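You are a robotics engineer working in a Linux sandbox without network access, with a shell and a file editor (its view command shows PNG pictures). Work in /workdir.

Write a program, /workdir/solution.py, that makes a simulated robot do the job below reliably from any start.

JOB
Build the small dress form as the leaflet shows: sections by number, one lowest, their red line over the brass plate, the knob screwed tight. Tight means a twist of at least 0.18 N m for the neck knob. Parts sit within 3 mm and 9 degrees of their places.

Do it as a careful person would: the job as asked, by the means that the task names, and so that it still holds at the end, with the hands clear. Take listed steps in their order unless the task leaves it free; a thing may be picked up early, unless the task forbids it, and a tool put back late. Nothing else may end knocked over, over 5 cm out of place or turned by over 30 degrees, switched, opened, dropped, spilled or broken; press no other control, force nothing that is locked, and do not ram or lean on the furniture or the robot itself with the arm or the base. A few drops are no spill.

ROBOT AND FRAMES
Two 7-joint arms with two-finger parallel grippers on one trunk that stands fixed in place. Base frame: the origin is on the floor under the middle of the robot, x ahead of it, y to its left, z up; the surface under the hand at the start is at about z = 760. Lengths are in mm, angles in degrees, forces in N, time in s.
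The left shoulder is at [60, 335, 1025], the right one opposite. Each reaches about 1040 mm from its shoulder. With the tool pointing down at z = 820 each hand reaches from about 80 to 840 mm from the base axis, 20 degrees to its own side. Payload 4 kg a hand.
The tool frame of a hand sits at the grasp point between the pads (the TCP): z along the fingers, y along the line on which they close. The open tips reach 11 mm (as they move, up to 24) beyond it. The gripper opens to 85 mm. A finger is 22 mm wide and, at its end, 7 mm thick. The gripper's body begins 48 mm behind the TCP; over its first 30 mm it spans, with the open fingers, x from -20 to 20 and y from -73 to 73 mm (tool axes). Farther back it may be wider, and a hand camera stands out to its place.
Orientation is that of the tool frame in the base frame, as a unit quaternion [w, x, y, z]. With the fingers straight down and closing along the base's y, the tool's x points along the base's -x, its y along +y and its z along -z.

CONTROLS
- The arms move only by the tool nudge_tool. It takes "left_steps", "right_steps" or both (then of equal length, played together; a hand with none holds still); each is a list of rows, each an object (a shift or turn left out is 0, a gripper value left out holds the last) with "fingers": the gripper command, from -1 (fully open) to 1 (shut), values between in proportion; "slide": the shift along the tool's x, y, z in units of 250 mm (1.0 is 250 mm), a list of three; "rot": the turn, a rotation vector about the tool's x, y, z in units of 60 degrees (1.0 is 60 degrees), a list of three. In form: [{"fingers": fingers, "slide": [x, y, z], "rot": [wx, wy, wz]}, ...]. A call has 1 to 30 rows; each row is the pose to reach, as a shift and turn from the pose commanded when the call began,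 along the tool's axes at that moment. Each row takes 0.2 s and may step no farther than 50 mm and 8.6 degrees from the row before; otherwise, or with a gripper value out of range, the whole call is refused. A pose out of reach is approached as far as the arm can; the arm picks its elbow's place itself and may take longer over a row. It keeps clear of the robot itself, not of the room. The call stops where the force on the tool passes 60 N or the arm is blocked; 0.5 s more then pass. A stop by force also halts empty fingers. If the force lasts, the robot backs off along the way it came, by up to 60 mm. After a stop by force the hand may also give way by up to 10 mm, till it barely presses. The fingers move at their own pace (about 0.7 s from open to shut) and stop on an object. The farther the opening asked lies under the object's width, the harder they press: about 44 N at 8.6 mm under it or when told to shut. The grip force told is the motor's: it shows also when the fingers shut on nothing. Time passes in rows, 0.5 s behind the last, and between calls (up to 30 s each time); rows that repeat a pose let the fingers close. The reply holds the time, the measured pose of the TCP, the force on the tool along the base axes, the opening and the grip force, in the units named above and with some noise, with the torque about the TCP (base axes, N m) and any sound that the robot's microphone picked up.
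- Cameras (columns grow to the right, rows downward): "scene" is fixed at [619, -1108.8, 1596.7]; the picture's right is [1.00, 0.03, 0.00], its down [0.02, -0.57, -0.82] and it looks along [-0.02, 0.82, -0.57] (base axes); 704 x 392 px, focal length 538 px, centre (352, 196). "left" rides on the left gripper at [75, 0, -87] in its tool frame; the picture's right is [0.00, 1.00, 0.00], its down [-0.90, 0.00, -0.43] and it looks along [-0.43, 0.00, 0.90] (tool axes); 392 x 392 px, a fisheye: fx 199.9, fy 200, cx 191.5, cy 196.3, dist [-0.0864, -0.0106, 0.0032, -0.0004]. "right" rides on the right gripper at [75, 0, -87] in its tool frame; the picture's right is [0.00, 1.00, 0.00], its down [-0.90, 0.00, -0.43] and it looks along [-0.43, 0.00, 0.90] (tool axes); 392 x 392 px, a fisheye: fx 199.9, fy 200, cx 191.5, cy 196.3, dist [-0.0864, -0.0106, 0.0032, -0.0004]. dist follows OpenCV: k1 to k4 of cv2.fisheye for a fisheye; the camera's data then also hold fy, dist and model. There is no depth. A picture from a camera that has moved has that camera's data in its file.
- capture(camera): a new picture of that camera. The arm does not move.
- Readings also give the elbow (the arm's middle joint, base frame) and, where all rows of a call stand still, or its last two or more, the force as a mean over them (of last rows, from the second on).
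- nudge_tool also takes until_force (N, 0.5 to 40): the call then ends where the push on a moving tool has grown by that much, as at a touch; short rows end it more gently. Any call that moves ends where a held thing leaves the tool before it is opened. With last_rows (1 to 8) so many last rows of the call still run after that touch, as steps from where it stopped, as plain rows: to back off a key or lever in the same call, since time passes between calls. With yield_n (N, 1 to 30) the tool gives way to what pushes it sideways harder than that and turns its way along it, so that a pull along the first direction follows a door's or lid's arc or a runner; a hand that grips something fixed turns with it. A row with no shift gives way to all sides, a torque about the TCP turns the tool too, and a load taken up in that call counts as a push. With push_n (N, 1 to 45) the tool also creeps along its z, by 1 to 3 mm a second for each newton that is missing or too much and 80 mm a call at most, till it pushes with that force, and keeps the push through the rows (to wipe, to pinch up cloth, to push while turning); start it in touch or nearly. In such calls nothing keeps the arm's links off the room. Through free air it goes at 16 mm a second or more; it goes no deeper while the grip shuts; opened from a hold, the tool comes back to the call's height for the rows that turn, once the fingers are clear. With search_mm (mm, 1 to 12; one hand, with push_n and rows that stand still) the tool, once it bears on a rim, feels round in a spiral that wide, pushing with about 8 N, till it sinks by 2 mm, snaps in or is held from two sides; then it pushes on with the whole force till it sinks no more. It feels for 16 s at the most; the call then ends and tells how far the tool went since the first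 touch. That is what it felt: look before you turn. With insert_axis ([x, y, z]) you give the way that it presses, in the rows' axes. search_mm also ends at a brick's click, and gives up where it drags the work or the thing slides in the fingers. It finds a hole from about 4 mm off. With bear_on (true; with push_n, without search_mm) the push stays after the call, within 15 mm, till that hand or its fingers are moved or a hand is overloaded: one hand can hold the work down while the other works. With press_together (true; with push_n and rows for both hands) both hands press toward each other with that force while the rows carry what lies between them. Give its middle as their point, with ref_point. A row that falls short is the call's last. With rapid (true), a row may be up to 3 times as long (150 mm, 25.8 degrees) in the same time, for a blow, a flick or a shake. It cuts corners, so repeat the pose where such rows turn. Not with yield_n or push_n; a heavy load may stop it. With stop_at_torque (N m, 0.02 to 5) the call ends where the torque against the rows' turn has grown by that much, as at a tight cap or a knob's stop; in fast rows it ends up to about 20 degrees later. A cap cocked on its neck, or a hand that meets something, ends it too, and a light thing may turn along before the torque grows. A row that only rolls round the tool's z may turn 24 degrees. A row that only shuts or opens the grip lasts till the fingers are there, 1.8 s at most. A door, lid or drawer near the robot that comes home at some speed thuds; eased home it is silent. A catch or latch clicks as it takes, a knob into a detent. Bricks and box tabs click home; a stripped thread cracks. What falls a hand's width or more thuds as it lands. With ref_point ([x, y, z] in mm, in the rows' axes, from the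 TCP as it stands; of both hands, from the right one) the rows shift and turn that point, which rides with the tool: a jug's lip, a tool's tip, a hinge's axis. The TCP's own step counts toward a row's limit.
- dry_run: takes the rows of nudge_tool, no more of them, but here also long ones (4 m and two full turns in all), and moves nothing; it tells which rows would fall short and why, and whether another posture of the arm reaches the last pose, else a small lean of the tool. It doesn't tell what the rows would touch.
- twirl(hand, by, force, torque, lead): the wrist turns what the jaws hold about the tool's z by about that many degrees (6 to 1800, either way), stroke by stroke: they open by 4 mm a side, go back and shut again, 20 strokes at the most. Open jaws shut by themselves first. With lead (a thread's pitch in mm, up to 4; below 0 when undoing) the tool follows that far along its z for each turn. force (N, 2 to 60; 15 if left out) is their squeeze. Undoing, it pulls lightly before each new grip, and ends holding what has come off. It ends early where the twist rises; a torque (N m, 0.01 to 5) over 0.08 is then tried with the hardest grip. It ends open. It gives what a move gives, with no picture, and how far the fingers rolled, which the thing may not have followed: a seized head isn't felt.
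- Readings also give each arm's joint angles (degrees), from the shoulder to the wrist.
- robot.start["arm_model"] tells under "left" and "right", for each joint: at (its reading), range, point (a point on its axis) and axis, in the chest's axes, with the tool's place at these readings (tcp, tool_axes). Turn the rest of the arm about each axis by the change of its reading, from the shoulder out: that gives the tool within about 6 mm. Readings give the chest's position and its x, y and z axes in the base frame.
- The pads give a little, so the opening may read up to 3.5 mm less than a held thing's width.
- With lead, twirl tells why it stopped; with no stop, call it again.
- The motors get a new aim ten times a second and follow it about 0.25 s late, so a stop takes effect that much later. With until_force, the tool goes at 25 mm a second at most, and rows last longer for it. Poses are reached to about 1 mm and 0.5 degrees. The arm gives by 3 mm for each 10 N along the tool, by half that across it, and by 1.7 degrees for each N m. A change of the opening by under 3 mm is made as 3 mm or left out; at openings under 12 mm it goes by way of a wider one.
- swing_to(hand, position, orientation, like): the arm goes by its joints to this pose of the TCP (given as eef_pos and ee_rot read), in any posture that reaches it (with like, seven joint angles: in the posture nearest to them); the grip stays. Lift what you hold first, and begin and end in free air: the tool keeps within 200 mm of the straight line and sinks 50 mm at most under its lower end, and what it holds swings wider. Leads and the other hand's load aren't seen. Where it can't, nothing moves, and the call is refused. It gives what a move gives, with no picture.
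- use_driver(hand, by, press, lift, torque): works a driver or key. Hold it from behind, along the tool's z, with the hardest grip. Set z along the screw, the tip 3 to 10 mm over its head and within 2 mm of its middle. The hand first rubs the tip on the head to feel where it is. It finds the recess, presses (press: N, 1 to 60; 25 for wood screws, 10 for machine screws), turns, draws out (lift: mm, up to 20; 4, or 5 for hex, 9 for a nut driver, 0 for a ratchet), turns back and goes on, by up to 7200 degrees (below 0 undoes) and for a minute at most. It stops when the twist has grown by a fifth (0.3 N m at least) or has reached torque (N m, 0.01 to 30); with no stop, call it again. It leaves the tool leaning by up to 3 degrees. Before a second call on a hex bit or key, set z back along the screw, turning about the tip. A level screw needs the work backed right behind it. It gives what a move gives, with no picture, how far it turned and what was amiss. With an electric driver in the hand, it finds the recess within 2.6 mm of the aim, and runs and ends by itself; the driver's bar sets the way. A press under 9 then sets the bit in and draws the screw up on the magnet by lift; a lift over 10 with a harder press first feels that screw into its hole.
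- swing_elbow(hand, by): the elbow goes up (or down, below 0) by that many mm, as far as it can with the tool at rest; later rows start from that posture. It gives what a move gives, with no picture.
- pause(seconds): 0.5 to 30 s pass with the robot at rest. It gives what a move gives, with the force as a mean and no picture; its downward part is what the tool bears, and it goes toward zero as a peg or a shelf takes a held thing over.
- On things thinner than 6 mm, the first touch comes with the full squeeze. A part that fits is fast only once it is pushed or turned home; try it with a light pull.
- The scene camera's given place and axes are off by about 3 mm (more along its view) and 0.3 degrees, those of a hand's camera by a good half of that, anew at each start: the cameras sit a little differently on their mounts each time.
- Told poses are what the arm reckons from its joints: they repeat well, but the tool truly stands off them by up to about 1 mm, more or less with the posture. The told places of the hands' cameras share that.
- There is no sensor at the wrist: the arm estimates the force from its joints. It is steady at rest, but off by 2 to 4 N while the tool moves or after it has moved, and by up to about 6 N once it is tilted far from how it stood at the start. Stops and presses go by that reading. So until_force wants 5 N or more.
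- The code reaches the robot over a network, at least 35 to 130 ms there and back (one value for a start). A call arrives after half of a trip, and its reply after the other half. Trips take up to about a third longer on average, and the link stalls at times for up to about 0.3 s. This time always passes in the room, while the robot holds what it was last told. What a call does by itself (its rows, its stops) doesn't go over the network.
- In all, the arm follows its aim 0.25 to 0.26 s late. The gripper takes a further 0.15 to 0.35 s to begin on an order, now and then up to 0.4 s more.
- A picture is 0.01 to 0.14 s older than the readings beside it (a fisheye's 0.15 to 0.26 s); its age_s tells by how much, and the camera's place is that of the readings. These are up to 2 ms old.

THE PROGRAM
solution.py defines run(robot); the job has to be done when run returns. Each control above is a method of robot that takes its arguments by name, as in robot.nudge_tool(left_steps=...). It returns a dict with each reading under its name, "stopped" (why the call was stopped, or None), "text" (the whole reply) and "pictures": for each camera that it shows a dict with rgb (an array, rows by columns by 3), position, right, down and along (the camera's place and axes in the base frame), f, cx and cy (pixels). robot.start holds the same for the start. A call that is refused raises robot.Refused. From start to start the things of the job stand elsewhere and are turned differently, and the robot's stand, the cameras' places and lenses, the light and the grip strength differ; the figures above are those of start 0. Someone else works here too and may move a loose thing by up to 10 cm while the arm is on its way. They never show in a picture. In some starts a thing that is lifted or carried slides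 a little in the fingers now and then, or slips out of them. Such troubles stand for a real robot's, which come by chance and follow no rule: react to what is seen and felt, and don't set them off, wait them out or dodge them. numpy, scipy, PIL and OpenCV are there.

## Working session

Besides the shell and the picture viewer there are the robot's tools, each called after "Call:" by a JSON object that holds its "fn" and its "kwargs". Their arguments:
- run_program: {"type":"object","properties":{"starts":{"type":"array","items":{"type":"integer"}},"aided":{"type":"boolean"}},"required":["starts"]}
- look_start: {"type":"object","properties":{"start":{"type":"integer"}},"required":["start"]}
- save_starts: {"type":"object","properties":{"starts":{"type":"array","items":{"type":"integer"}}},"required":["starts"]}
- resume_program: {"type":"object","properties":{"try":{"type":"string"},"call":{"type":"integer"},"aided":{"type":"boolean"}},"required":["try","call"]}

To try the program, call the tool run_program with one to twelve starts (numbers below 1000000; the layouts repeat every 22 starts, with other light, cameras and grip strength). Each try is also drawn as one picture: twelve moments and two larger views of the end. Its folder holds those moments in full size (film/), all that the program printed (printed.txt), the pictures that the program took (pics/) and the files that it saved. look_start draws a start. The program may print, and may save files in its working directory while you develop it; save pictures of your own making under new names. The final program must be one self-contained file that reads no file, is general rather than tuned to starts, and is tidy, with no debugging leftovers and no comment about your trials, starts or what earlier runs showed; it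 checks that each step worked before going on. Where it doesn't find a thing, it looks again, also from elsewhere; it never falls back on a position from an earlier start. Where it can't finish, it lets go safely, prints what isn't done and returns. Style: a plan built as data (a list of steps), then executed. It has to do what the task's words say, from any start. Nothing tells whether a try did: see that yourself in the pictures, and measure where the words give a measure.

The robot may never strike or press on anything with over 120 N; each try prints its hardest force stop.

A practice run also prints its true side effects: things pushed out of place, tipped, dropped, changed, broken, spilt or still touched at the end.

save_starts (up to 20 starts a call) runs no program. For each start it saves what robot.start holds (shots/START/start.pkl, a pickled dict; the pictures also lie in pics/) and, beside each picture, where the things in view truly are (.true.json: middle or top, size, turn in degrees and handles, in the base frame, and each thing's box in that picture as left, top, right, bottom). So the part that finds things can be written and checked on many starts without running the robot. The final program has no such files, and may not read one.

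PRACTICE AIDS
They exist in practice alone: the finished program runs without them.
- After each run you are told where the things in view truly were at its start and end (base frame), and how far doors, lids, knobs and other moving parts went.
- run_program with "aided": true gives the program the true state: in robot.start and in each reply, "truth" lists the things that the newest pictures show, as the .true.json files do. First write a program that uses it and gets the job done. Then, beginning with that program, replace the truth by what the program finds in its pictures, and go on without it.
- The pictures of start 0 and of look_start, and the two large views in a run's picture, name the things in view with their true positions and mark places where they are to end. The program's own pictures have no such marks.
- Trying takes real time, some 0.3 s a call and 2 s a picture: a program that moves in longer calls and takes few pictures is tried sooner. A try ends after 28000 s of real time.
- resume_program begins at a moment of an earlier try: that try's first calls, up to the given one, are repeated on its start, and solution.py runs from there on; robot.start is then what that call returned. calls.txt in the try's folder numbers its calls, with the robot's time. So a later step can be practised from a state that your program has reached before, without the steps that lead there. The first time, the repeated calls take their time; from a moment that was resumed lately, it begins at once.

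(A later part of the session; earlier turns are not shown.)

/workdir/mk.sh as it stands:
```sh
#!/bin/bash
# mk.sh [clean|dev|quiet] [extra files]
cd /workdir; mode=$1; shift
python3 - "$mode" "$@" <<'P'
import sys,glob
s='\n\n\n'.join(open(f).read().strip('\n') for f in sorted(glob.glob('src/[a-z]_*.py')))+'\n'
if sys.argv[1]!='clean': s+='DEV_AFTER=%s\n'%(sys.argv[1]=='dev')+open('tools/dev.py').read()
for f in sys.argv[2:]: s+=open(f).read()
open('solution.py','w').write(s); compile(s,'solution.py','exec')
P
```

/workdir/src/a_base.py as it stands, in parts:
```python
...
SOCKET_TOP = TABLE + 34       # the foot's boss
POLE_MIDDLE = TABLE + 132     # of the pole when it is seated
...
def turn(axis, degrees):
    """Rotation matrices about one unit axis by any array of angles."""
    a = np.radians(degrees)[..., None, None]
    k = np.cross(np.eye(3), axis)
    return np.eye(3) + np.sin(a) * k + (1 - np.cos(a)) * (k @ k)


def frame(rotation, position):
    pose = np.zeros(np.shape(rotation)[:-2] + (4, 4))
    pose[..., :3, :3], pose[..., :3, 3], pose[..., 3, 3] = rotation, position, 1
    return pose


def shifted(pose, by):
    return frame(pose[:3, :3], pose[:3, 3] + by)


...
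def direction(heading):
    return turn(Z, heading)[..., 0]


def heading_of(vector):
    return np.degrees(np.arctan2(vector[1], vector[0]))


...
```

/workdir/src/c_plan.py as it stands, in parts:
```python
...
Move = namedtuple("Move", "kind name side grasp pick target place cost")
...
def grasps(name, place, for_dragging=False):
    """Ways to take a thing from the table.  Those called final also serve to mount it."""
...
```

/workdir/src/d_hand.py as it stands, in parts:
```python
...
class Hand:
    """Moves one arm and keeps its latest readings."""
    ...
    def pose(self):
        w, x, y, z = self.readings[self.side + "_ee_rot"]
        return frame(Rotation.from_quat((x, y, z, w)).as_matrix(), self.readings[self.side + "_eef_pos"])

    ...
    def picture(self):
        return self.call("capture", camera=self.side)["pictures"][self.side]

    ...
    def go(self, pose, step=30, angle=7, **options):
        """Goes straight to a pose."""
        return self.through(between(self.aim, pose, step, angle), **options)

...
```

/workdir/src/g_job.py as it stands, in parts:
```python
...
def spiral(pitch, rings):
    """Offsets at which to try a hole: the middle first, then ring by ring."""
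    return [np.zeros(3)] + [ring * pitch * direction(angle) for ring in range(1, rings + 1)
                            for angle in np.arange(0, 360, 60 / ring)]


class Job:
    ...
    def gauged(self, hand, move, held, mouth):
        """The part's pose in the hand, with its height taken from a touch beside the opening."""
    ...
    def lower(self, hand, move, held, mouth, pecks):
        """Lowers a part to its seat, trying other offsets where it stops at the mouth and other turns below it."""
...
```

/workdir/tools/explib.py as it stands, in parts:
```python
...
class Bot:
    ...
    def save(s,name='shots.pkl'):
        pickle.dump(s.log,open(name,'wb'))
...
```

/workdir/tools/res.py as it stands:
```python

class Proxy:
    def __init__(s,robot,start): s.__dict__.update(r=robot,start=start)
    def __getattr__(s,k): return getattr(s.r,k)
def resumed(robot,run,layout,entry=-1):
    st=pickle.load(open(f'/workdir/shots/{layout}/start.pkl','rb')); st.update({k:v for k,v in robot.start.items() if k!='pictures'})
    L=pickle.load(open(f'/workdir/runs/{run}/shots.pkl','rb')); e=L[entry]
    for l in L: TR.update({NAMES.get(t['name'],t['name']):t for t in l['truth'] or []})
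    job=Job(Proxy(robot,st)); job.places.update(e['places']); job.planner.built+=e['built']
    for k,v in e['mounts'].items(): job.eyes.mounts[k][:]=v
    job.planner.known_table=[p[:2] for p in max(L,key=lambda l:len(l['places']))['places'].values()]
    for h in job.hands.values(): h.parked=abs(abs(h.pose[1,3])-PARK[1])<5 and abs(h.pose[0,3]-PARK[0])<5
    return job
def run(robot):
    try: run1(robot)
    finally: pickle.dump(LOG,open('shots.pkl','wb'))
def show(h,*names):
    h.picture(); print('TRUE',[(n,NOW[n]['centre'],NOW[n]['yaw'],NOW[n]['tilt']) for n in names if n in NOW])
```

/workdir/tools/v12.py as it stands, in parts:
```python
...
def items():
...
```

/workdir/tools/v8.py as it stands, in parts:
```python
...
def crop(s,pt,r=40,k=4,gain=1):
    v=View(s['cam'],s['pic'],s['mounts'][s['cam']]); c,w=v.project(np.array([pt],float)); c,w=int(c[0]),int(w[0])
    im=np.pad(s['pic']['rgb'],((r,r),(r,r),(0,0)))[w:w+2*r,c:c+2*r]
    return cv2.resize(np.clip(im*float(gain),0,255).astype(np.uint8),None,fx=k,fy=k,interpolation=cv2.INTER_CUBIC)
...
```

View /workdir/runs/039_start123/film.png

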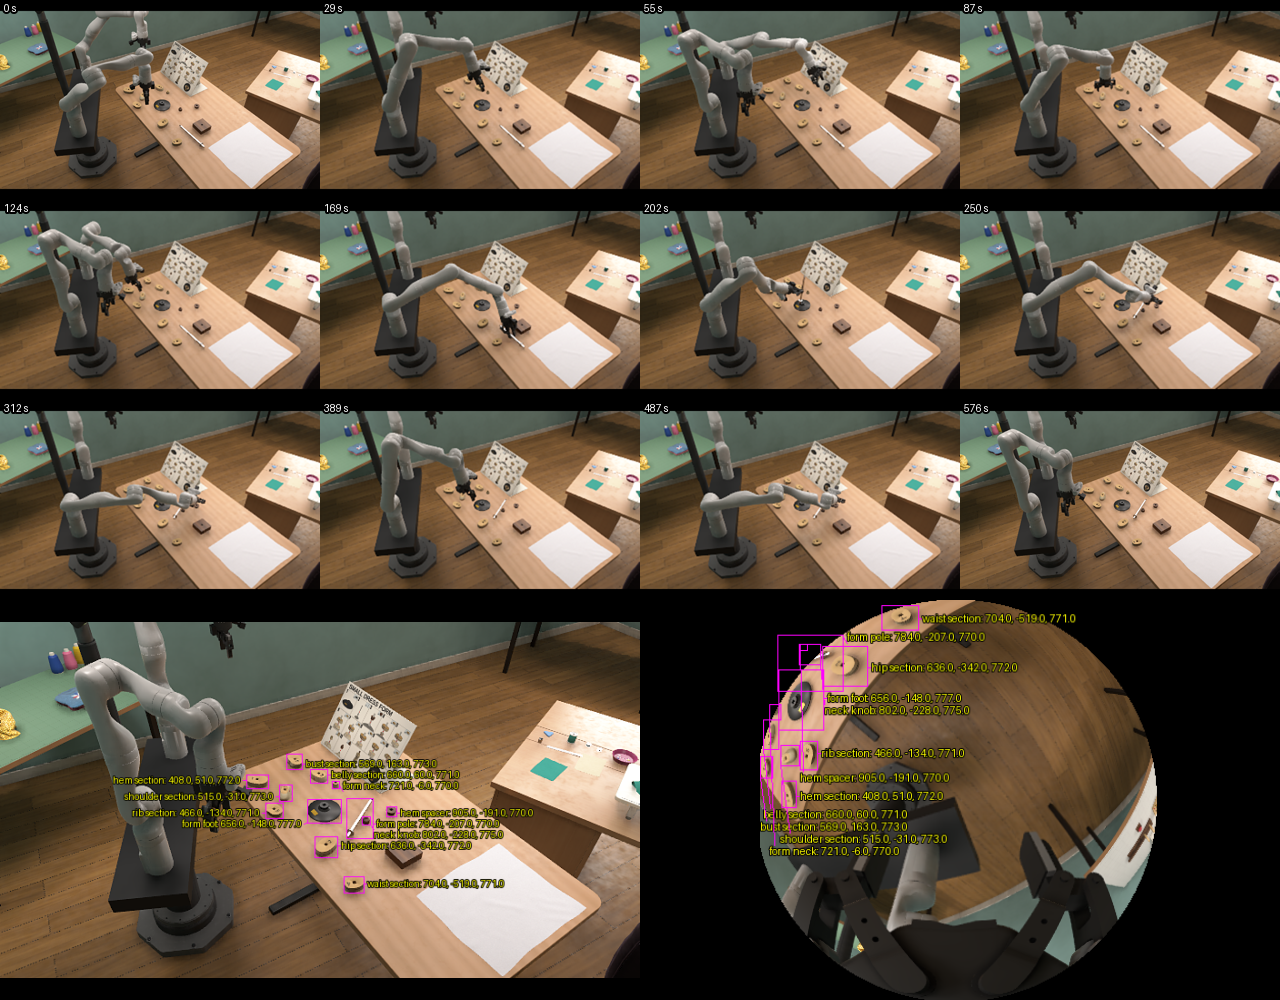

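```bash
cd /workdir; ls runs/039_start123 runs/039_start123/pics | tr '\n' ' ' | cut -c1-1500; echo; awk '{printf "%s:%s:%s ", $1,$2,substr($4,1,3)}' runs/039_start123/calls.txt | cut -c1-2600
```

```text
runs/039_start123: calls.txt film film.png pics printed.txt solution.py  runs/039_start123/pics: 000_left.json 000_left.png 000_right.json 000_right.png 000_scene.json 000_scene.png 007_right.json 007_right.png 009_right.json 009_right.png 012_right.json 012_right.png 014_right.json 014_right.png 020_left.json 020_left.png 024_left.json 024_left.png 026_left.json 026_left.png 029_left.json 029_left.png 031_left.json 031_left.png 034_left.json 034_left.png 039_right.json 039_right.png 042_right.json 042_right.png 044_right.json 044_right.png 047_right.json 047_right.png 050_right.json 050_right.png 053_right.json 053_right.png 056_right.json 056_right.png 062_left.json 062_left.png 065_left.json 065_left.png 068_left.json 068_left.png 071_left.json 071_left.png 075_right.json 075_right.png 112_right.json 112_right.png 119_right.json 119_right.png 135_right.json 135_right.png 137_right.json 137_right.png 141_right.json 141_right.png 148_right.json 148_right.png 162_right.json 162_right.png 165_right.json 165_right.png 169_right.json 169_right.png 175_right.json 175_right.png 189_right.json 189_right.png 193_right.json 193_right.png 196_right.json 196_right.png 203_right.json 203_right.png 217_right.json 217_right.png 220_right.json 220_right.png 223_right.json 223_right.png 230_right.json 230_right.png 244_right.json 244_right.png 247_right.json 247_right.png 250_right.json 250_right.png 256_right.json 256_right.png 270_right.json 270_right.png 273_right.json 273_right.png 277_

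1:1.2:nud 2:8.6:swi 3:13.4:swi 4:17.6:swi 5:17.8:cap 6:20.6:swi 7:20.8:cap 8:23.4:swi 9:23.5:cap 10:26.2:swi 11:26.3:cap 12:29.1:swi 13:32.3:swi 14:37.4:swi 15:37.6:cap 16:40.9:swi 17:43.7:swi 18:43.9:cap 19:46.7:swi 20:46.8:cap 21:49.1:swi 22:49.3:cap 23:52.3:swi 24:52.4:cap 25:55.5:swi 26:55.6:cap 27:58.9:swi 28:61.3:swi 29:65.5:swi 30:65.6:cap 31:68.3:swi 32:68.4:cap 33:71.0:swi 34:71.1:cap 35:76.9:swi 36:77.0:cap 37:86.6:swi 38:86.8:cap 39:95.7:swi 40:95.9:cap 41:104.8:swi 42:105.0:cap 43:107.4:swi 44:109.8:swi 45:112.2:swi 46:115.3:swi 47:115.5:cap 48:124.4:swi 49:124.5:cap 50:133.5:swi 51:133.7:cap 52:143.3:swi 53:143.4:cap 54:159.8:swi 55:165.0:swi 56:165.1:cap 57:167.3:nud 58:169.4:nud 59:171.0:nud 60:172.7:nud 61:176.0:swi 62:180.1:swi 63:182.3:nud 64:184.3:nud 65:185.7:nud 66:187.2:nud 67:188.2:nud 68:189.5:nud 69:190.6:nud 70:191.8:nud 71:192.9:nud 72:194.2:nud 73:195.3:nud 74:196.6:nud 75:197.8:nud 76:199.2:nud 77:200.2:nud 78:201.6:nud 79:202.8:nud 80:204.2:nud 81:205.4:nud 82:207.5:nud 83:209.0:nud 84:210.2:nud 85:212.2:nud 86:214.4:swi 87:219.1:swi 88:219.3:cap 89:220.9:nud 90:222.9:nud 91:225.1:nud 92:227.5:nud 93:231.8:nud 94:231.9:cap 95:233.9:nud 96:236.6:nud 97:237.6:nud 98:239.2:nud 99:241.1:swi 100:243.3:swi 101:244.3:nud 102:245.7:nud 103:247.6:nud 104:249.0:nud 105:250.5:nud 106:254.0:swi 107:257.4:swi 108:257.6:cap 109:260.4:swi 110:260.6:cap 111:264.7:swi 112:268.0:swi 113:268.1:cap 114:269.8:nud 115:271.8:nud 116:273.9:nud 117:275.6:nud 118:280.0:nud 119:280.1:cap 120:281.4:nud 121:284.1:nud 122:285.1:nud 123:286.7:nud 124:288.6:swi 125:290.9:swi 126:292.1:nud 127:293.6:nud 128:295.2:nud 129:296.4:nud 130:297.9:nud 131:301.7:swi 132:301.8:cap 133:304.3:swi 134:306.0:swi 135:306.1:cap 136:309.1:swi 137:311.9:swi 138:312.1:cap 139:314.5:nud 140:316.5:nud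 141:318.0:nud 142:319.6:nud 143:323.9:nud 144:324.0:cap 145:325.3:nud 146:327.9:nud 147:329.0:nud 148:330.6:nud 149:332.7:swi 150:334.8:swi 151:335.9:nud 152:337.3:nud 153:339.2:nud 154:340.4:nud 155:342.1:nud 156:345.8:swi 157:345.9:cap 158:347.8:swi 159:350.1:swi 160:350.2:cap 161:353.3:swi 162:355.3:swi 163:355.4:cap 164:357.1:nud 165:359.1:nud 166:360.8:nud 167:362.4:nud 168:366.8:nud 169:367.0:cap 170:368.4:nud 171:371.1:nud 172:372.1:nud 173:374.0:nud 174:376.2:swi 175:378.4:swi 176:379.5:nud 177:380.9:nud 178:382.8:nud 179:384.1:nud 180:385.6:nud 181:389.3:swi 182:389.4:cap 183:391.1:swi 184:393.4:swi 185:393.6:cap 186:396.6:swi 187:398.6:swi 188:398.8:cap 189:400.1:nud 190:402.3:nud 191:404.5:nud 192:406.9:nud 193:411.9:nud 194:412.0:cap 195:413.3:nud 196:415.9:nud 197:41
```

```bash
cd /workdir && ls runs/039_start123/film; ls runs/039_start111/pics | grep png | tr '\n' ' ' | cut -c1-1400; cat > /tmp/probe.py <<'P'
import numpy as np
from PIL import Image
def run(robot):
    s=robot.start
    for h in ('left','right'): print(h,s[h+'_eef_pos'],s[h+'_ee_rot'],s[h+'_finger_gap'],s[h+'_gripper_force'],s[h+'_wrist_force'],s[h+'_ft_torque'])
    print(s['text'][:200] if s.get('stopped') else '')
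    for c in ('right','scene'):
        r=robot.capture(camera=c)
    print([(t['name'],t['centre'],t['yaw'],t['tilt']) for t in r.get('truth') or [] if 'pole' in t['name'] or 'foot' in t['name'] or 'waist' in t['name']])
P
cp solution.py /tmp/solution_039.py; cp /tmp/probe.py solution.py
```

```text
00_0s.png
01_29s.png
02_55s.png
03_87s.png
04_124s.png
05_169s.png
06_202s.png
07_250s.png
08_312s.png
09_389s.png
10_487s.png
11_576s.png
000_left.png 000_right.png 000_scene.png 007_right.png 009_right.png 012_right.png 014_right.png 016_right.png 019_right.png 021_right.png 024_right.png 026_right.png 028_right.png 031_right.png 033_right.png 035_right.png 038_right.png 041_right.png 044_right.png 047_right.png 050_right.png 056_left.png 059_left.png 062_left.png 065_left.png 070_right.png 085_left.png 088_left.png 103_left.png 121_left.png 128_left.png 142_left.png 150_left.png 163_left.png 170_left.png 185_left.png 197_left.png 212_right.png 220_right.png 222_right.png 234_right.png 240_left.png 258_left.png 260_left.png 264_right.png 268_right.png 271_right.png 273_right.png 275_right.png 278_right.png 280_right.png 282_right.png 285_right.png 287_right.png 289_right.png 291_right.png 293_right.png 297_left.png 302_right.png 304_right.png 306_right.png 309_right.png 311_right.png 313_right.png 315_right.png 318_right.png 320_right.png 322_right.png 324_right.png 326_right.png 328_right.png 331_left.png 335_right.png 338_right.png 340_right.png 343_right.png 345_right.png 347_right.png 349_right.png 351_right.png 353_right.png 355_right.png 357_right.png 362_left.png 366_left.png 368_left.png 370_left.png 373_right.png 376_right.png 378_right.png 380_right.png 382_right.png 384_right.png 386_right.png 388_right.png 391_left.png 395_right.png 398_right.png 400_right.png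 403_right.png 405_right.png 407_right.pn
```

Call:
{"fn": "resume_program", "kwargs": {"try": "039_start123", "call": 82, "aided": true}}

```text
start 123: the program ran to its end; ended at 208 s after 2 calls; force stops 0; side effects: df pole is still touched; picture: runs/040_start123/film.png
truly, at the start (base frame, mm): form foot middle [656.0, -148.0, 777.0], turned -66.0 degrees; form pole middle [809.0, -476.0, 770.0], turned -152.0 degrees; hem spacer middle [913.0, -200.0, 770.0], turned -165.0 degrees; hem section middle [408.0, 51.0, 772.0], turned 159.0 degrees; hip section middle [636.0, -342.0, 772.0], turned 38.0 degrees; belly section middle [660.0, 60.0, 771.0], turned -50.0 degrees; waist section middle [704.0, -519.0, 771.0], turned -170.0 degrees; rib section middle [466.0, -134.0, 771.0], turned -48.0 degrees; bust section middle [569.0, 163.0, 773.0], turned -69.0 degrees; shoulder section middle [515.0, -31.0, 773.0], turned 76.0 degrees; form neck middle [721.0, -6.0, 770.0], turned 7.0 degrees; neck knob middle [784.0, -216.0, 775.0], turned -83.0 degrees; leaflet middle [879.0, 154.0, 893.0], turned -63.0 degrees; pole block middle [896.0, -409.0, 777.0], turned -63.0 degrees
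truly, at the end (base frame, mm): form foot middle [656.0, -148.0, 777.0], turned -66.0 degrees; form pole middle [659.0, -144.0, 897.0], turned 115.0 degrees; hem spacer middle [913.0, -200.0, 770.0], turned -165.0 degrees; hem section middle [408.0, 51.0, 772.0], turned 159.0 degrees; hip section middle [636.0, -342.0, 772.0], turned 38.0 degrees; belly section middle [660.0, 60.0, 771.0], turned -50.0 degrees; waist section middle [704.0, -519.0, 771.0], turned -170.0 degrees; rib section middle [466.0, -134.0, 771.0], turned -48.0 degrees; bust section middle [569.0, 163.0, 773.0], turned -69.0 degrees; shoulder section middle [515.0, -31.0, 773.0], turned 76.0 degrees; form neck middle [721.0, -6.0, 770.0], turned 7.0 degrees; neck knob middle [784.0, -216.0, 775.0], turned -83.0 degrees; pole block middle [896.0, -409.0, 777.0], turned -63.0 degrees; leaflet middle [879.0, 154.0, 893.0], turned -63.0 degrees
left [320.4, 520.0, 1120.3] [-0.002, 0.985, 0.174, -0.001] 85.2 0.1 [0.3, 0.6, -0.5] [-0.13, 0.13, -0.03]
right [641.7, -155.1, 895.2] [0.468, -0.187, 0.858, 0.102] 9.9 21.0 [-0.2, -1.5, -1.8] [0.18, -0.11, 0.3]
clock: 207.5
left_eef_pos: [320.4, 520.0, 1120.3]
left_ee_rot: [-0.002, 0.985, 0.174, -0.001]
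left_wrist_force: [0.3, 0.6, -0.5]
left_ft_torque: [-0.13, 0.13, -0.03]
left_finger_gap: 85.2
left_gripper
[('form foot', [656.0, -148.0, 777.0], -66.0, 0), ('form pole', [659.0, -144.0, 897.0], 115.0, 17), ('waist section', [704.0, -519.0, 771.0], -170.0, 0), ('pole block', [896.0, -409.0, 777.0], -63.0, 0)]
```

```bash
cd /workdir && ls runs/040_start123/pics; python3 - <<'P'
from PIL import Image
import glob
fs=sorted(glob.glob('runs/040_start123/pics/*_right.png'))[-1:]+sorted(glob.glob('runs/040_start123/pics/*_scene.png'))[-1:]
a=Image.open(fs[0]).resize((588,588)); b=Image.open(fs[1]); print(b.size)
c=Image.open('runs/039_start123/film/06_202s.png'); print(c.size)
w,h=c.size; c=c.crop((int(w*.38),int(h*.28),int(w*.62),int(h*.62))).resize((588,int(588*.34*h/(.24*w))))
o=Image.new('RGB',(1176,588)); o.paste(a,(0,0)); o.paste(c,(588,0)); o.save('view/p123.png')
P
```

```text
107_right.json
107_right.png
108_scene.json
108_scene.png
(704, 392)
(640, 400)
```

View /workdir/view/p123.png

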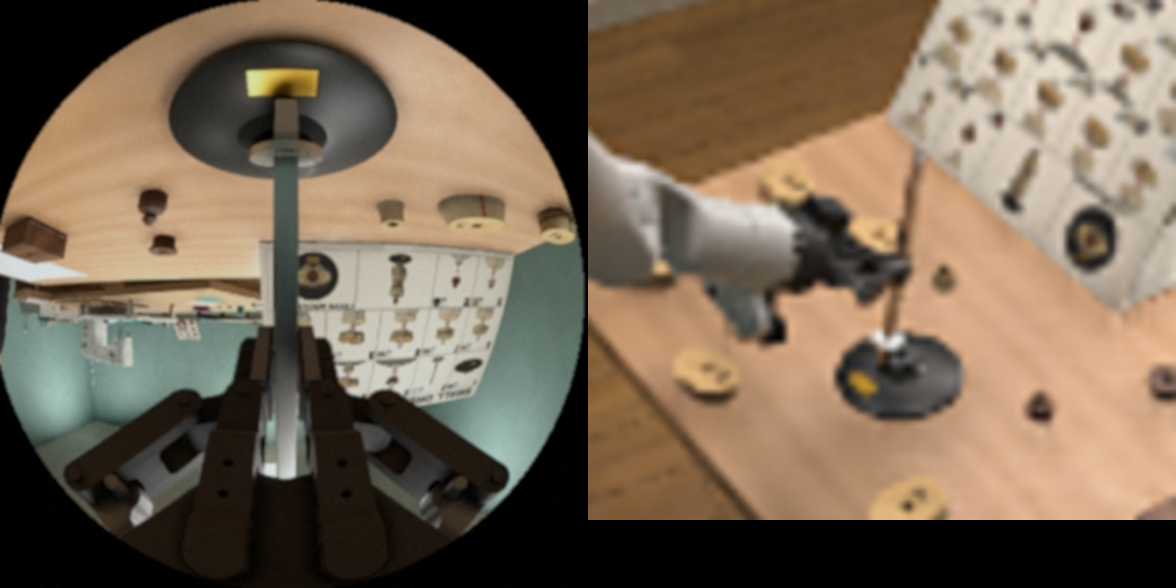

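Call:
{"fn": "resume_program", "kwargs": {"try": "039_start123", "call": 63, "aided": true}}

```text
start 123: the program ran to its end; ended at 183 s after 2 calls; force stops 0; side effects: df pole is still touched; picture: runs/041_start123/film.png
truly, at the start (base frame, mm): form foot middle [656.0, -148.0, 777.0], turned -66.0 degrees; form pole middle [809.0, -476.0, 770.0], turned -152.0 degrees; hem spacer middle [913.0, -200.0, 770.0], turned -165.0 degrees; hem section middle [408.0, 51.0, 772.0], turned 159.0 degrees; hip section middle [636.0, -342.0, 772.0], turned 38.0 degrees; belly section middle [660.0, 60.0, 771.0], turned -50.0 degrees; waist section middle [704.0, -519.0, 771.0], turned -170.0 degrees; rib section middle [466.0, -134.0, 771.0], turned -48.0 degrees; bust section middle [569.0, 163.0, 773.0], turned -69.0 degrees; shoulder section middle [515.0, -31.0, 773.0], turned 76.0 degrees; form neck middle [721.0, -6.0, 770.0], turned 7.0 degrees; neck knob middle [784.0, -216.0, 775.0], turned -83.0 degrees; leaflet middle [879.0, 154.0, 893.0], turned -63.0 degrees; pole block middle [896.0, -409.0, 777.0], turned -63.0 degrees
truly, at the end (base frame, mm): form foot middle [656.0, -148.0, 777.0], turned -66.0 degrees; form pole middle [649.0, -138.0, 928.0], turned 115.0 degrees; hem spacer middle [913.0, -200.0, 770.0], turned -165.0 degrees; hem section middle [408.0, 51.0, 772.0], turned 159.0 degrees; hip section middle [636.0, -342.0, 772.0], turned 38.0 degrees; belly section middle [660.0, 60.0, 771.0], turned -50.0 degrees; waist section middle [704.0, -519.0, 771.0], turned -170.0 degrees; rib section middle [466.0, -134.0, 771.0], turned -48.0 degrees; bust section middle [569.0, 163.0, 773.0], turned -69.0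 degrees; shoulder section middle [515.0, -31.0, 773.0], turned 76.0 degrees; form neck middle [721.0, -6.0, 770.0], turned 7.0 degrees; neck knob middle [784.0, -216.0, 775.0], turned -83.0 degrees; leaflet middle [879.0, 154.0, 893.0], turned -63.0 degrees; pole block middle [896.0, -409.0, 777.0], turned -63.0 degrees
left [320.4, 520.1, 1120.3] [-0.002, 0.985, 0.174, -0.001] 85.2 0.1 [0.8, 0.0, -0.6] [-0.13, 0.2, -0.1]
right [635.0, -147.3, 927.2] [0.472, -0.187, 0.855, 0.102] 9.9 21.0 [0.5, -1.8, -1.0] [0.38, 0.29, 0.37]

[('form foot', [656.0, -148.0, 777.0], -66.0, 0), ('form pole', [649.0, -138.0, 928.0], 115.0, 0), ('waist section', [704.0, -519.0, 771.0], -170.0, 0), ('pole block', [896.0, -409.0, 777.0], -63.0, 0)]
```

```bash
cd /workdir && python3 - <<'P'
from PIL import Image, ImageDraw
ns=['212_right','220_right','222_right','234_right','240_left','258_left','260_left','264_right']
o=Image.new('RGB',(392*4,784))
for i,n in enumerate(ns):
    a=Image.open(f'runs/039_start111/pics/{n}.png').convert('RGB'); ImageDraw.Draw(a).text((4,4),n,fill='yellow'); o.paste(a,(392*(i%4),392*(i//4)))
o.save('view/p111.png')
P
for d in runs/03[678]*; do python3 - $d <<'P'
import sys,re
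L=open(sys.argv[1]+'/log.txt').read().split('\n')
n=sum('lower<insert' in l for l in L); m=[l for l in L if l.startswith('MOVE pole mount')][-1]
g=[l for l in L if l.startswith('GAUGED pole')][-1]; s=[l for l in L if l.startswith('SEATED pole')][-1]
print(sys.argv[1][-2:],n,m[16:].replace(' ',''),g[12:],s[12:].replace(' ',''),end=' | ')
P
done
```

```text
25 2 left[-60.0.] 4.2 [-0.6-0.90.2] | 28 2 right[120.20.] 1.1 [-0.1-0.70.2] | 29 2 right[-30.-20.] 2.9 [-1.0.50.] | 30 2 right[40.20.] 1.0 [-1.-0.60.1] | 32 2 right[60.0.] 0.2 [0.10.0.3] | 34 2 right[144.20.] -1.5 [-0.60.10.3] | 30 2 left[40.35.] -1.1 [0.50.20.1] | 35 2 right[-62.35.] -0.8 [-0.20.50.1] | 36 2 right[0.0.] -0.2 [-0.10.40.2] | 37 14 right[-60.-20.] 8.7 [0.9-0.30.] | 38 2 right[87.-20.] 2.1 [0.4-0.30.3] | 39 2 right[75.35.] 0.9 [-0.-0.4-0.1] | 40 2 right[60.0.] 2.4 [0.4-0.60.1] | 41 4 left[-18.20.] -0.6 [1.41.0.2] | 42 2 right[90.20.] -0.5 [-0.10.50.] | 43 2 right[46.0.] 2.4 [-0.10.30.] | 44 2 right[4.0.] 2.1 [0.1-0.0.2] | 45 8 left[240.-20.] -1.1 [-1.31.40.2] | 46 4 right[76.0.] 1.0 [1.40.4-0.1] | 48 2 left[-60.-20.] 2.0 [0.2-0.5-0.3] | 49 2 right[120.35.] -1.2 [0.9-0.1-0.1] | 50 2 right[30.0.] 2.6 [0.1-0.-0.1] | 53 2 right[90.20.] -0.6 [-0.3-0.10.] | 55 8 left[-60.0.] -0.9 [-0.81.3-0.] | 
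```

View /workdir/view/p111.png

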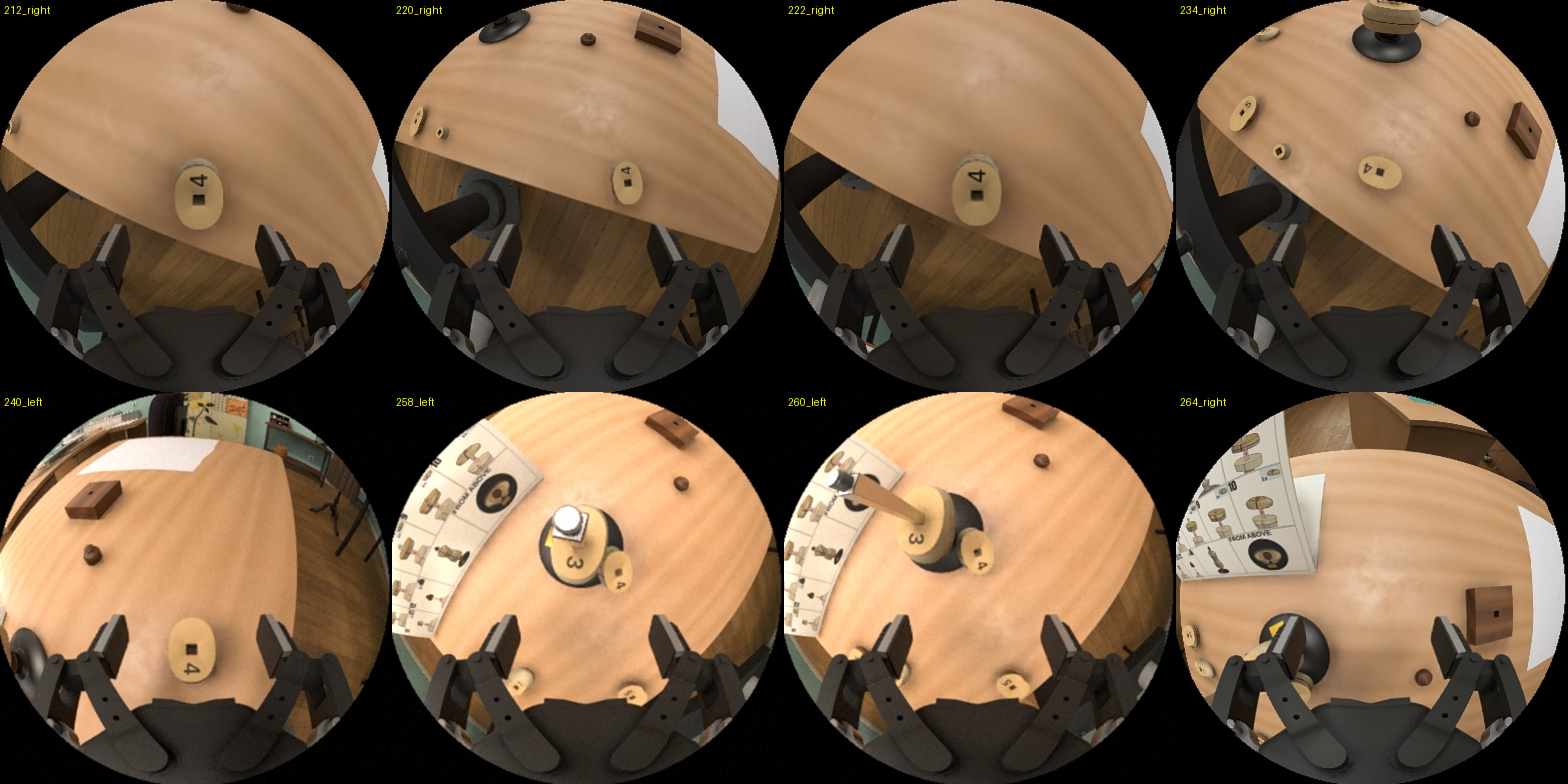

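```bash
cd /workdir && cat > tools/x11.py <<'P'
def pole_job(robot,foot):
    st=pickle.load(open('/workdir/shots/13/start.pkl','rb')); st.update({k:v for k,v in robot.start.items() if k!='pictures'})
    job=Job(Proxy(robot,st)); hand=job.hands['right']; job.hands['left'].parked=True
    job.places.update(foot=np.array(foot,float),leaflet=np.array([879,154,-63.]))
    g=max((g for g in grasps('pole',np.zeros(3)) if g.final),key=lambda g:(hand.pose@g.held)[2,2])
    p=hand.pose@g.held; t=frame(turn(Z,heading_of(p[:3,0])),(*(p[:3,3]-10*hand.pose[:3,1])[:2],POLE_MIDDLE))
    return job,hand,Move('mount','pole','right',g,None,t,None,0)
def run1(robot):
    job,hand,move=pole_job(robot,(656,-148,-66)); print(move.target[:3,3],(hand.pose@move.grasp.held)[2,2])
    th=Hand.through
    def through(s,*a,**k):
        r=th(s,*a,**k); F=s.force; s.picture(); t=NOW['pole']; print('feel' if k else 'move',(s.pose@move.grasp.held)[:3,3]-(656,-148,892),F,np.array(t['centre'])-(656,-148,892),t['tilt']); return r
    Hand.through=through
    mouth=SOCKET_TOP+123
    job.lower(hand,move,job.gauged(hand,move,move.grasp.held,mouth),mouth,spiral(1.8,5)[:9])
P
./mk.sh quiet tools/res.py tools/x11.py; ls shots | tr '\n' ' '
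```

```text
0 1 10 11 12 13 14 15 16 17 18 19 2 20 21 22 23 24 25 26 27 28 29 3 30 31 32 33 34 35 36 37 38 39 4 5 6 7 8 9 
```

Call:
{"fn": "resume_program", "kwargs": {"try": "039_start123", "call": 63, "aided": true}}

```text
start 123: the program crashed; ended at 211 s after 40 calls; force stops 0; side effects: df pole is still touched; picture: runs/042_start123/film.png
truly, at the start (base frame, mm): form foot middle [656.0, -148.0, 777.0], turned -66.0 degrees; form pole middle [809.0, -476.0, 770.0], turned -152.0 degrees; hem spacer middle [913.0, -200.0, 770.0], turned -165.0 degrees; hem section middle [408.0, 51.0, 772.0], turned 159.0 degrees; hip section middle [636.0, -342.0, 772.0], turned 38.0 degrees; belly section middle [660.0, 60.0, 771.0], turned -50.0 degrees; waist section middle [704.0, -519.0, 771.0], turned -170.0 degrees; rib section middle [466.0, -134.0, 771.0], turned -48.0 degrees; bust section middle [569.0, 163.0, 773.0], turned -69.0 degrees; shoulder section middle [515.0, -31.0, 773.0], turned 76.0 degrees; form neck middle [721.0, -6.0, 770.0], turned 7.0 degrees; neck knob middle [784.0, -216.0, 775.0], turned -83.0 degrees; leaflet middle [879.0, 154.0, 893.0], turned -63.0 degrees; pole block middle [896.0, -409.0, 777.0], turned -63.0 degrees
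truly, at the end (base frame, mm): form foot middle [656.0, -148.0, 777.0], turned -66.0 degrees; form pole middle [658.0, -144.0, 916.0], turned 115.0 degrees; hem spacer middle [913.0, -200.0, 770.0], turned -165.0 degrees; hem section middle [408.0, 51.0, 772.0], turned 159.0 degrees; hip section middle [636.0, -342.0, 772.0], turned 38.0 degrees; belly section middle [660.0, 60.0, 771.0], turned -50.0 degrees; waist section middle [704.0, -519.0, 771.0], turned -170.0 degrees; rib section middle [466.0, -134.0, 771.0], turned -48.0 degrees; bust section middle [569.0, 163.0, 773.0], turned -69.0 degrees; shoulder section middle [515.0, -31.0, 773.0], turned 76.0 degrees; form neck middle [721.0, -6.0, 770.0], turned 7.0 degrees; neck knob middle [784.0, -216.0, 775.0], turned -83.0 degrees; leaflet middle [879.0, 154.0, 893.0], turned -63.0 degrees; pole block middle [896.0, -409.0, 777.0], turned -63.0 degrees
[ 655.2 -149.   892. ] 0.9999969145889016
move [-4.9  8.1 39.2] [ 0.5 -1.8 -0.9] [-7. 10. 36.] 0
feel [-4.8  8.8 28.4] [ 0.7 -1.7  1. ] [-7. 10. 25.] 1
move [-0.8 -1.9 31.7] [ 1.7 -0.8 -2.1] [-3.  0. 29.] 1
feel [-1.2 -1.8 28. ] [-0.3 -1.4  0.3] [-3.  0. 25.] 2
move [ 1.3 -1.2 32.4] [-0.2 -1.3 -2.7] [ 0.  0. 29.] 2
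feel [ 1.5 -0.8 27.8] [ 0.5 -1.5  0. ] [ 0.  1. 25.] 3
move [ 0.4  0.5 31.8] [ 0.8 -1.7 -1.8] [-1.  2. 29.] 4
feel [-0.3  0.  27.8] [ 0.5 -1.6  0.2] [-2.  2. 25.] 4
move [-1.4  1.  31.7] [ 0.5 -2.1 -2.9] [-3.  3. 29.] 4
feel [-0.5  1.4 27.5] [ 1.  -1.7 -1.3] [-2.  3. 25.] 5
move [-3.3 -1.6 31.2] [ 1.3 -1.1 -2.5] [-5.  0. 29.] 5
feel [-3.3 -2.1 27.3] [ 0.6 -1.5 -0.7] [-5.  0. 25.] 6
move [-1.9 -2.4 30.2] [ 0.8 -2.2 -2.8] [-3.  0. 28.] 6
feel [-1.1 -1.7 26.8] [ 1.  -1.6 -0.5] [-2.  0. 25.] 7
move [-0.7 -3.2 30.1] [ 0.7 -1.4 -2.5] [-2. -1. 28.] 7
feel [-0.4 -3.  26.3] [ 1.  -1.6  0. ] [-1. -1. 24.] 8
move [ 2.6 -1.  30.1] [ 0.9 -2.2 -2.1] [ 2.  1. 28.] 8
feel [ 3.2 -0.6 25.8] [ 0.4 -2.4  0.6] [ 3.  2. 24.] 9
move [ 1.8  0.9 30.5] [ 1.  -2.7 -1.5] [ 1.  3. 28.] 9
feel [ 2.1  1.  25.7] [ 0.4 -1.  -1.1] [ 2.  4. 24.] 10
Traceback (most recent call last):
  File "solution.py", line 1816, in run
    try: run1(robot)
         ~~~~^^^^^^^
  File "solution.py", line 1834, in run1
    job.lower(hand,move,job.gauged(hand,move,move.grasp.held,mouth),mouth,spiral(1.8,5)[:9])
    ~~~~~~~~~^^^^^^^^^^^^^^^^^^^^^^^^^^^^^^^^^^^^^^^^^^^^^^^^^^^^^^^^^^^^^^^^^^^^^^^^^^^^^^^
  File "solution.py", line 1772, in g
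    r=f(self,*a,**k); after(self,r,*a); return r
  File "solution.py", line 1586, in lower
    raise Trouble(f"the {move.name} does not go in")
<run_path>.Trouble: the pole does not go in
```

```bash
cd /workdir && python3 - <<'P'
s=open('tools/x11.py').read()
s=s[:s.index('def run1')]
open('tools/x11b.py','w').write(s)
open('tools/x12.py','w').write('''
def run1(robot):
    job,hand,move=pole_job(robot,(656,-148,-66)); top=shifted(hand.aim,-7*Z+6*direction(25))
    for step,force in ((0.8,5),(1.5,5),(2.2,5),(3,6),(5,7)):
        o=[]
        for k in range(6):
            hand.go(shifted(hand.aim,4*Z)); hand.go(top); f0=hand.force[2]; t0=hand.readings['clock']
            r=hand.go(shifted(top,-16*Z),step,until_force=force); dt=hand.readings['clock']-t0
            o.append('%.1f/%.0f'%(hand.pose[2,3]-900,hand.force[2]-f0))
            if k%2: hand.picture(); o.append('T%d'%NOW['pole']['tilt'])
        print(step,force,'%.1fs'%dt,*o)
    print(r)
''')
P
./mk.sh quiet tools/res.py tools/x11b.py tools/x12.py
```

```text
(no output)
```

Call:
{"fn": "resume_program", "kwargs": {"try": "039_start123", "call": 63, "aided": true}}

```text
start 123: the program ran to its end; ended at 291 s after 105 calls; force stops 0; side effects: df pole is still touched; picture: runs/043_start123/film.png
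truly, at the start (base frame, mm): form foot middle [656.0, -148.0, 777.0], turned -66.0 degrees; form pole middle [809.0, -476.0, 770.0], turned -152.0 degrees; hem spacer middle [913.0, -200.0, 770.0], turned -165.0 degrees; hem section middle [408.0, 51.0, 772.0], turned 159.0 degrees; hip section middle [636.0, -342.0, 772.0], turned 38.0 degrees; belly section middle [660.0, 60.0, 771.0], turned -50.0 degrees; waist section middle [704.0, -519.0, 771.0], turned -170.0 degrees; rib section middle [466.0, -134.0, 771.0], turned -48.0 degrees; bust section middle [569.0, 163.0, 773.0], turned -69.0 degrees; shoulder section middle [515.0, -31.0, 773.0], turned 76.0 degrees; form neck middle [721.0, -6.0, 770.0], turned 7.0 degrees; neck knob middle [784.0, -216.0, 775.0], turned -83.0 degrees; leaflet middle [879.0, 154.0, 893.0], turned -63.0 degrees; pole block middle [896.0, -409.0, 777.0], turned -63.0 degrees
truly, at the end (base frame, mm): form foot middle [656.0, -148.0, 777.0], turned -66.0 degrees; form pole middle [656.0, -135.0, 915.0], turned 115.0 degrees; hem spacer middle [913.0, -200.0, 770.0], turned -165.0 degrees; hem section middle [408.0, 51.0, 772.0], turned 159.0 degrees; hip section middle [636.0, -342.0, 772.0], turned 38.0 degrees; belly section middle [660.0, 60.0, 771.0], turned -50.0 degrees; waist section middle [704.0, -519.0, 771.0], turned -170.0 degrees; rib section middle [466.0, -134.0, 771.0], turned -48.0 degrees; bust section middle [569.0, 163.0, 773.0], turned -69.0 degrees; shoulder section middle [515.0, -31.0, 773.0], turned 76.0 degrees; form neck middle [721.0, -6.0, 770.0], turned 7.0 degrees; neck knob middle [784.0, -216.0, 775.0], turned -83.0 degrees; leaflet middle [879.0, 154.0, 893.0], turned -63.0 degrees; pole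 block middle [896.0, -409.0, 777.0], turned -63.0 degrees
0.8 5 2.4s 16.4/2 16.3/3 T0 16.3/4 16.4/3 T0 16.5/3 16.3/4 T1
1.5 5 1.8s 16.4/2 16.2/2 T0 16.4/3 16.3/2 T1 16.2/3 16.3/3 T1
2.2 5 1.7s 16.2/2 16.1/2 T1 16.1/3 16.1/2 T2 16.2/3 16.0/2 T2
3 6 1.6s 15.8/2 16.1/2 T3 15.8/3 15.7/2 T4 15.7/2 15.5/2 T5
5 7 1.6s 15.3/4 15.0/3 T6 14.8/3 14.7/2 T9 14.1/1 12.5/2 T12
stopped in row 4 (right hand): the force on the tool changed by as much as was asked; the commanded pose now lies on the row's line, as far along as the tool got
```

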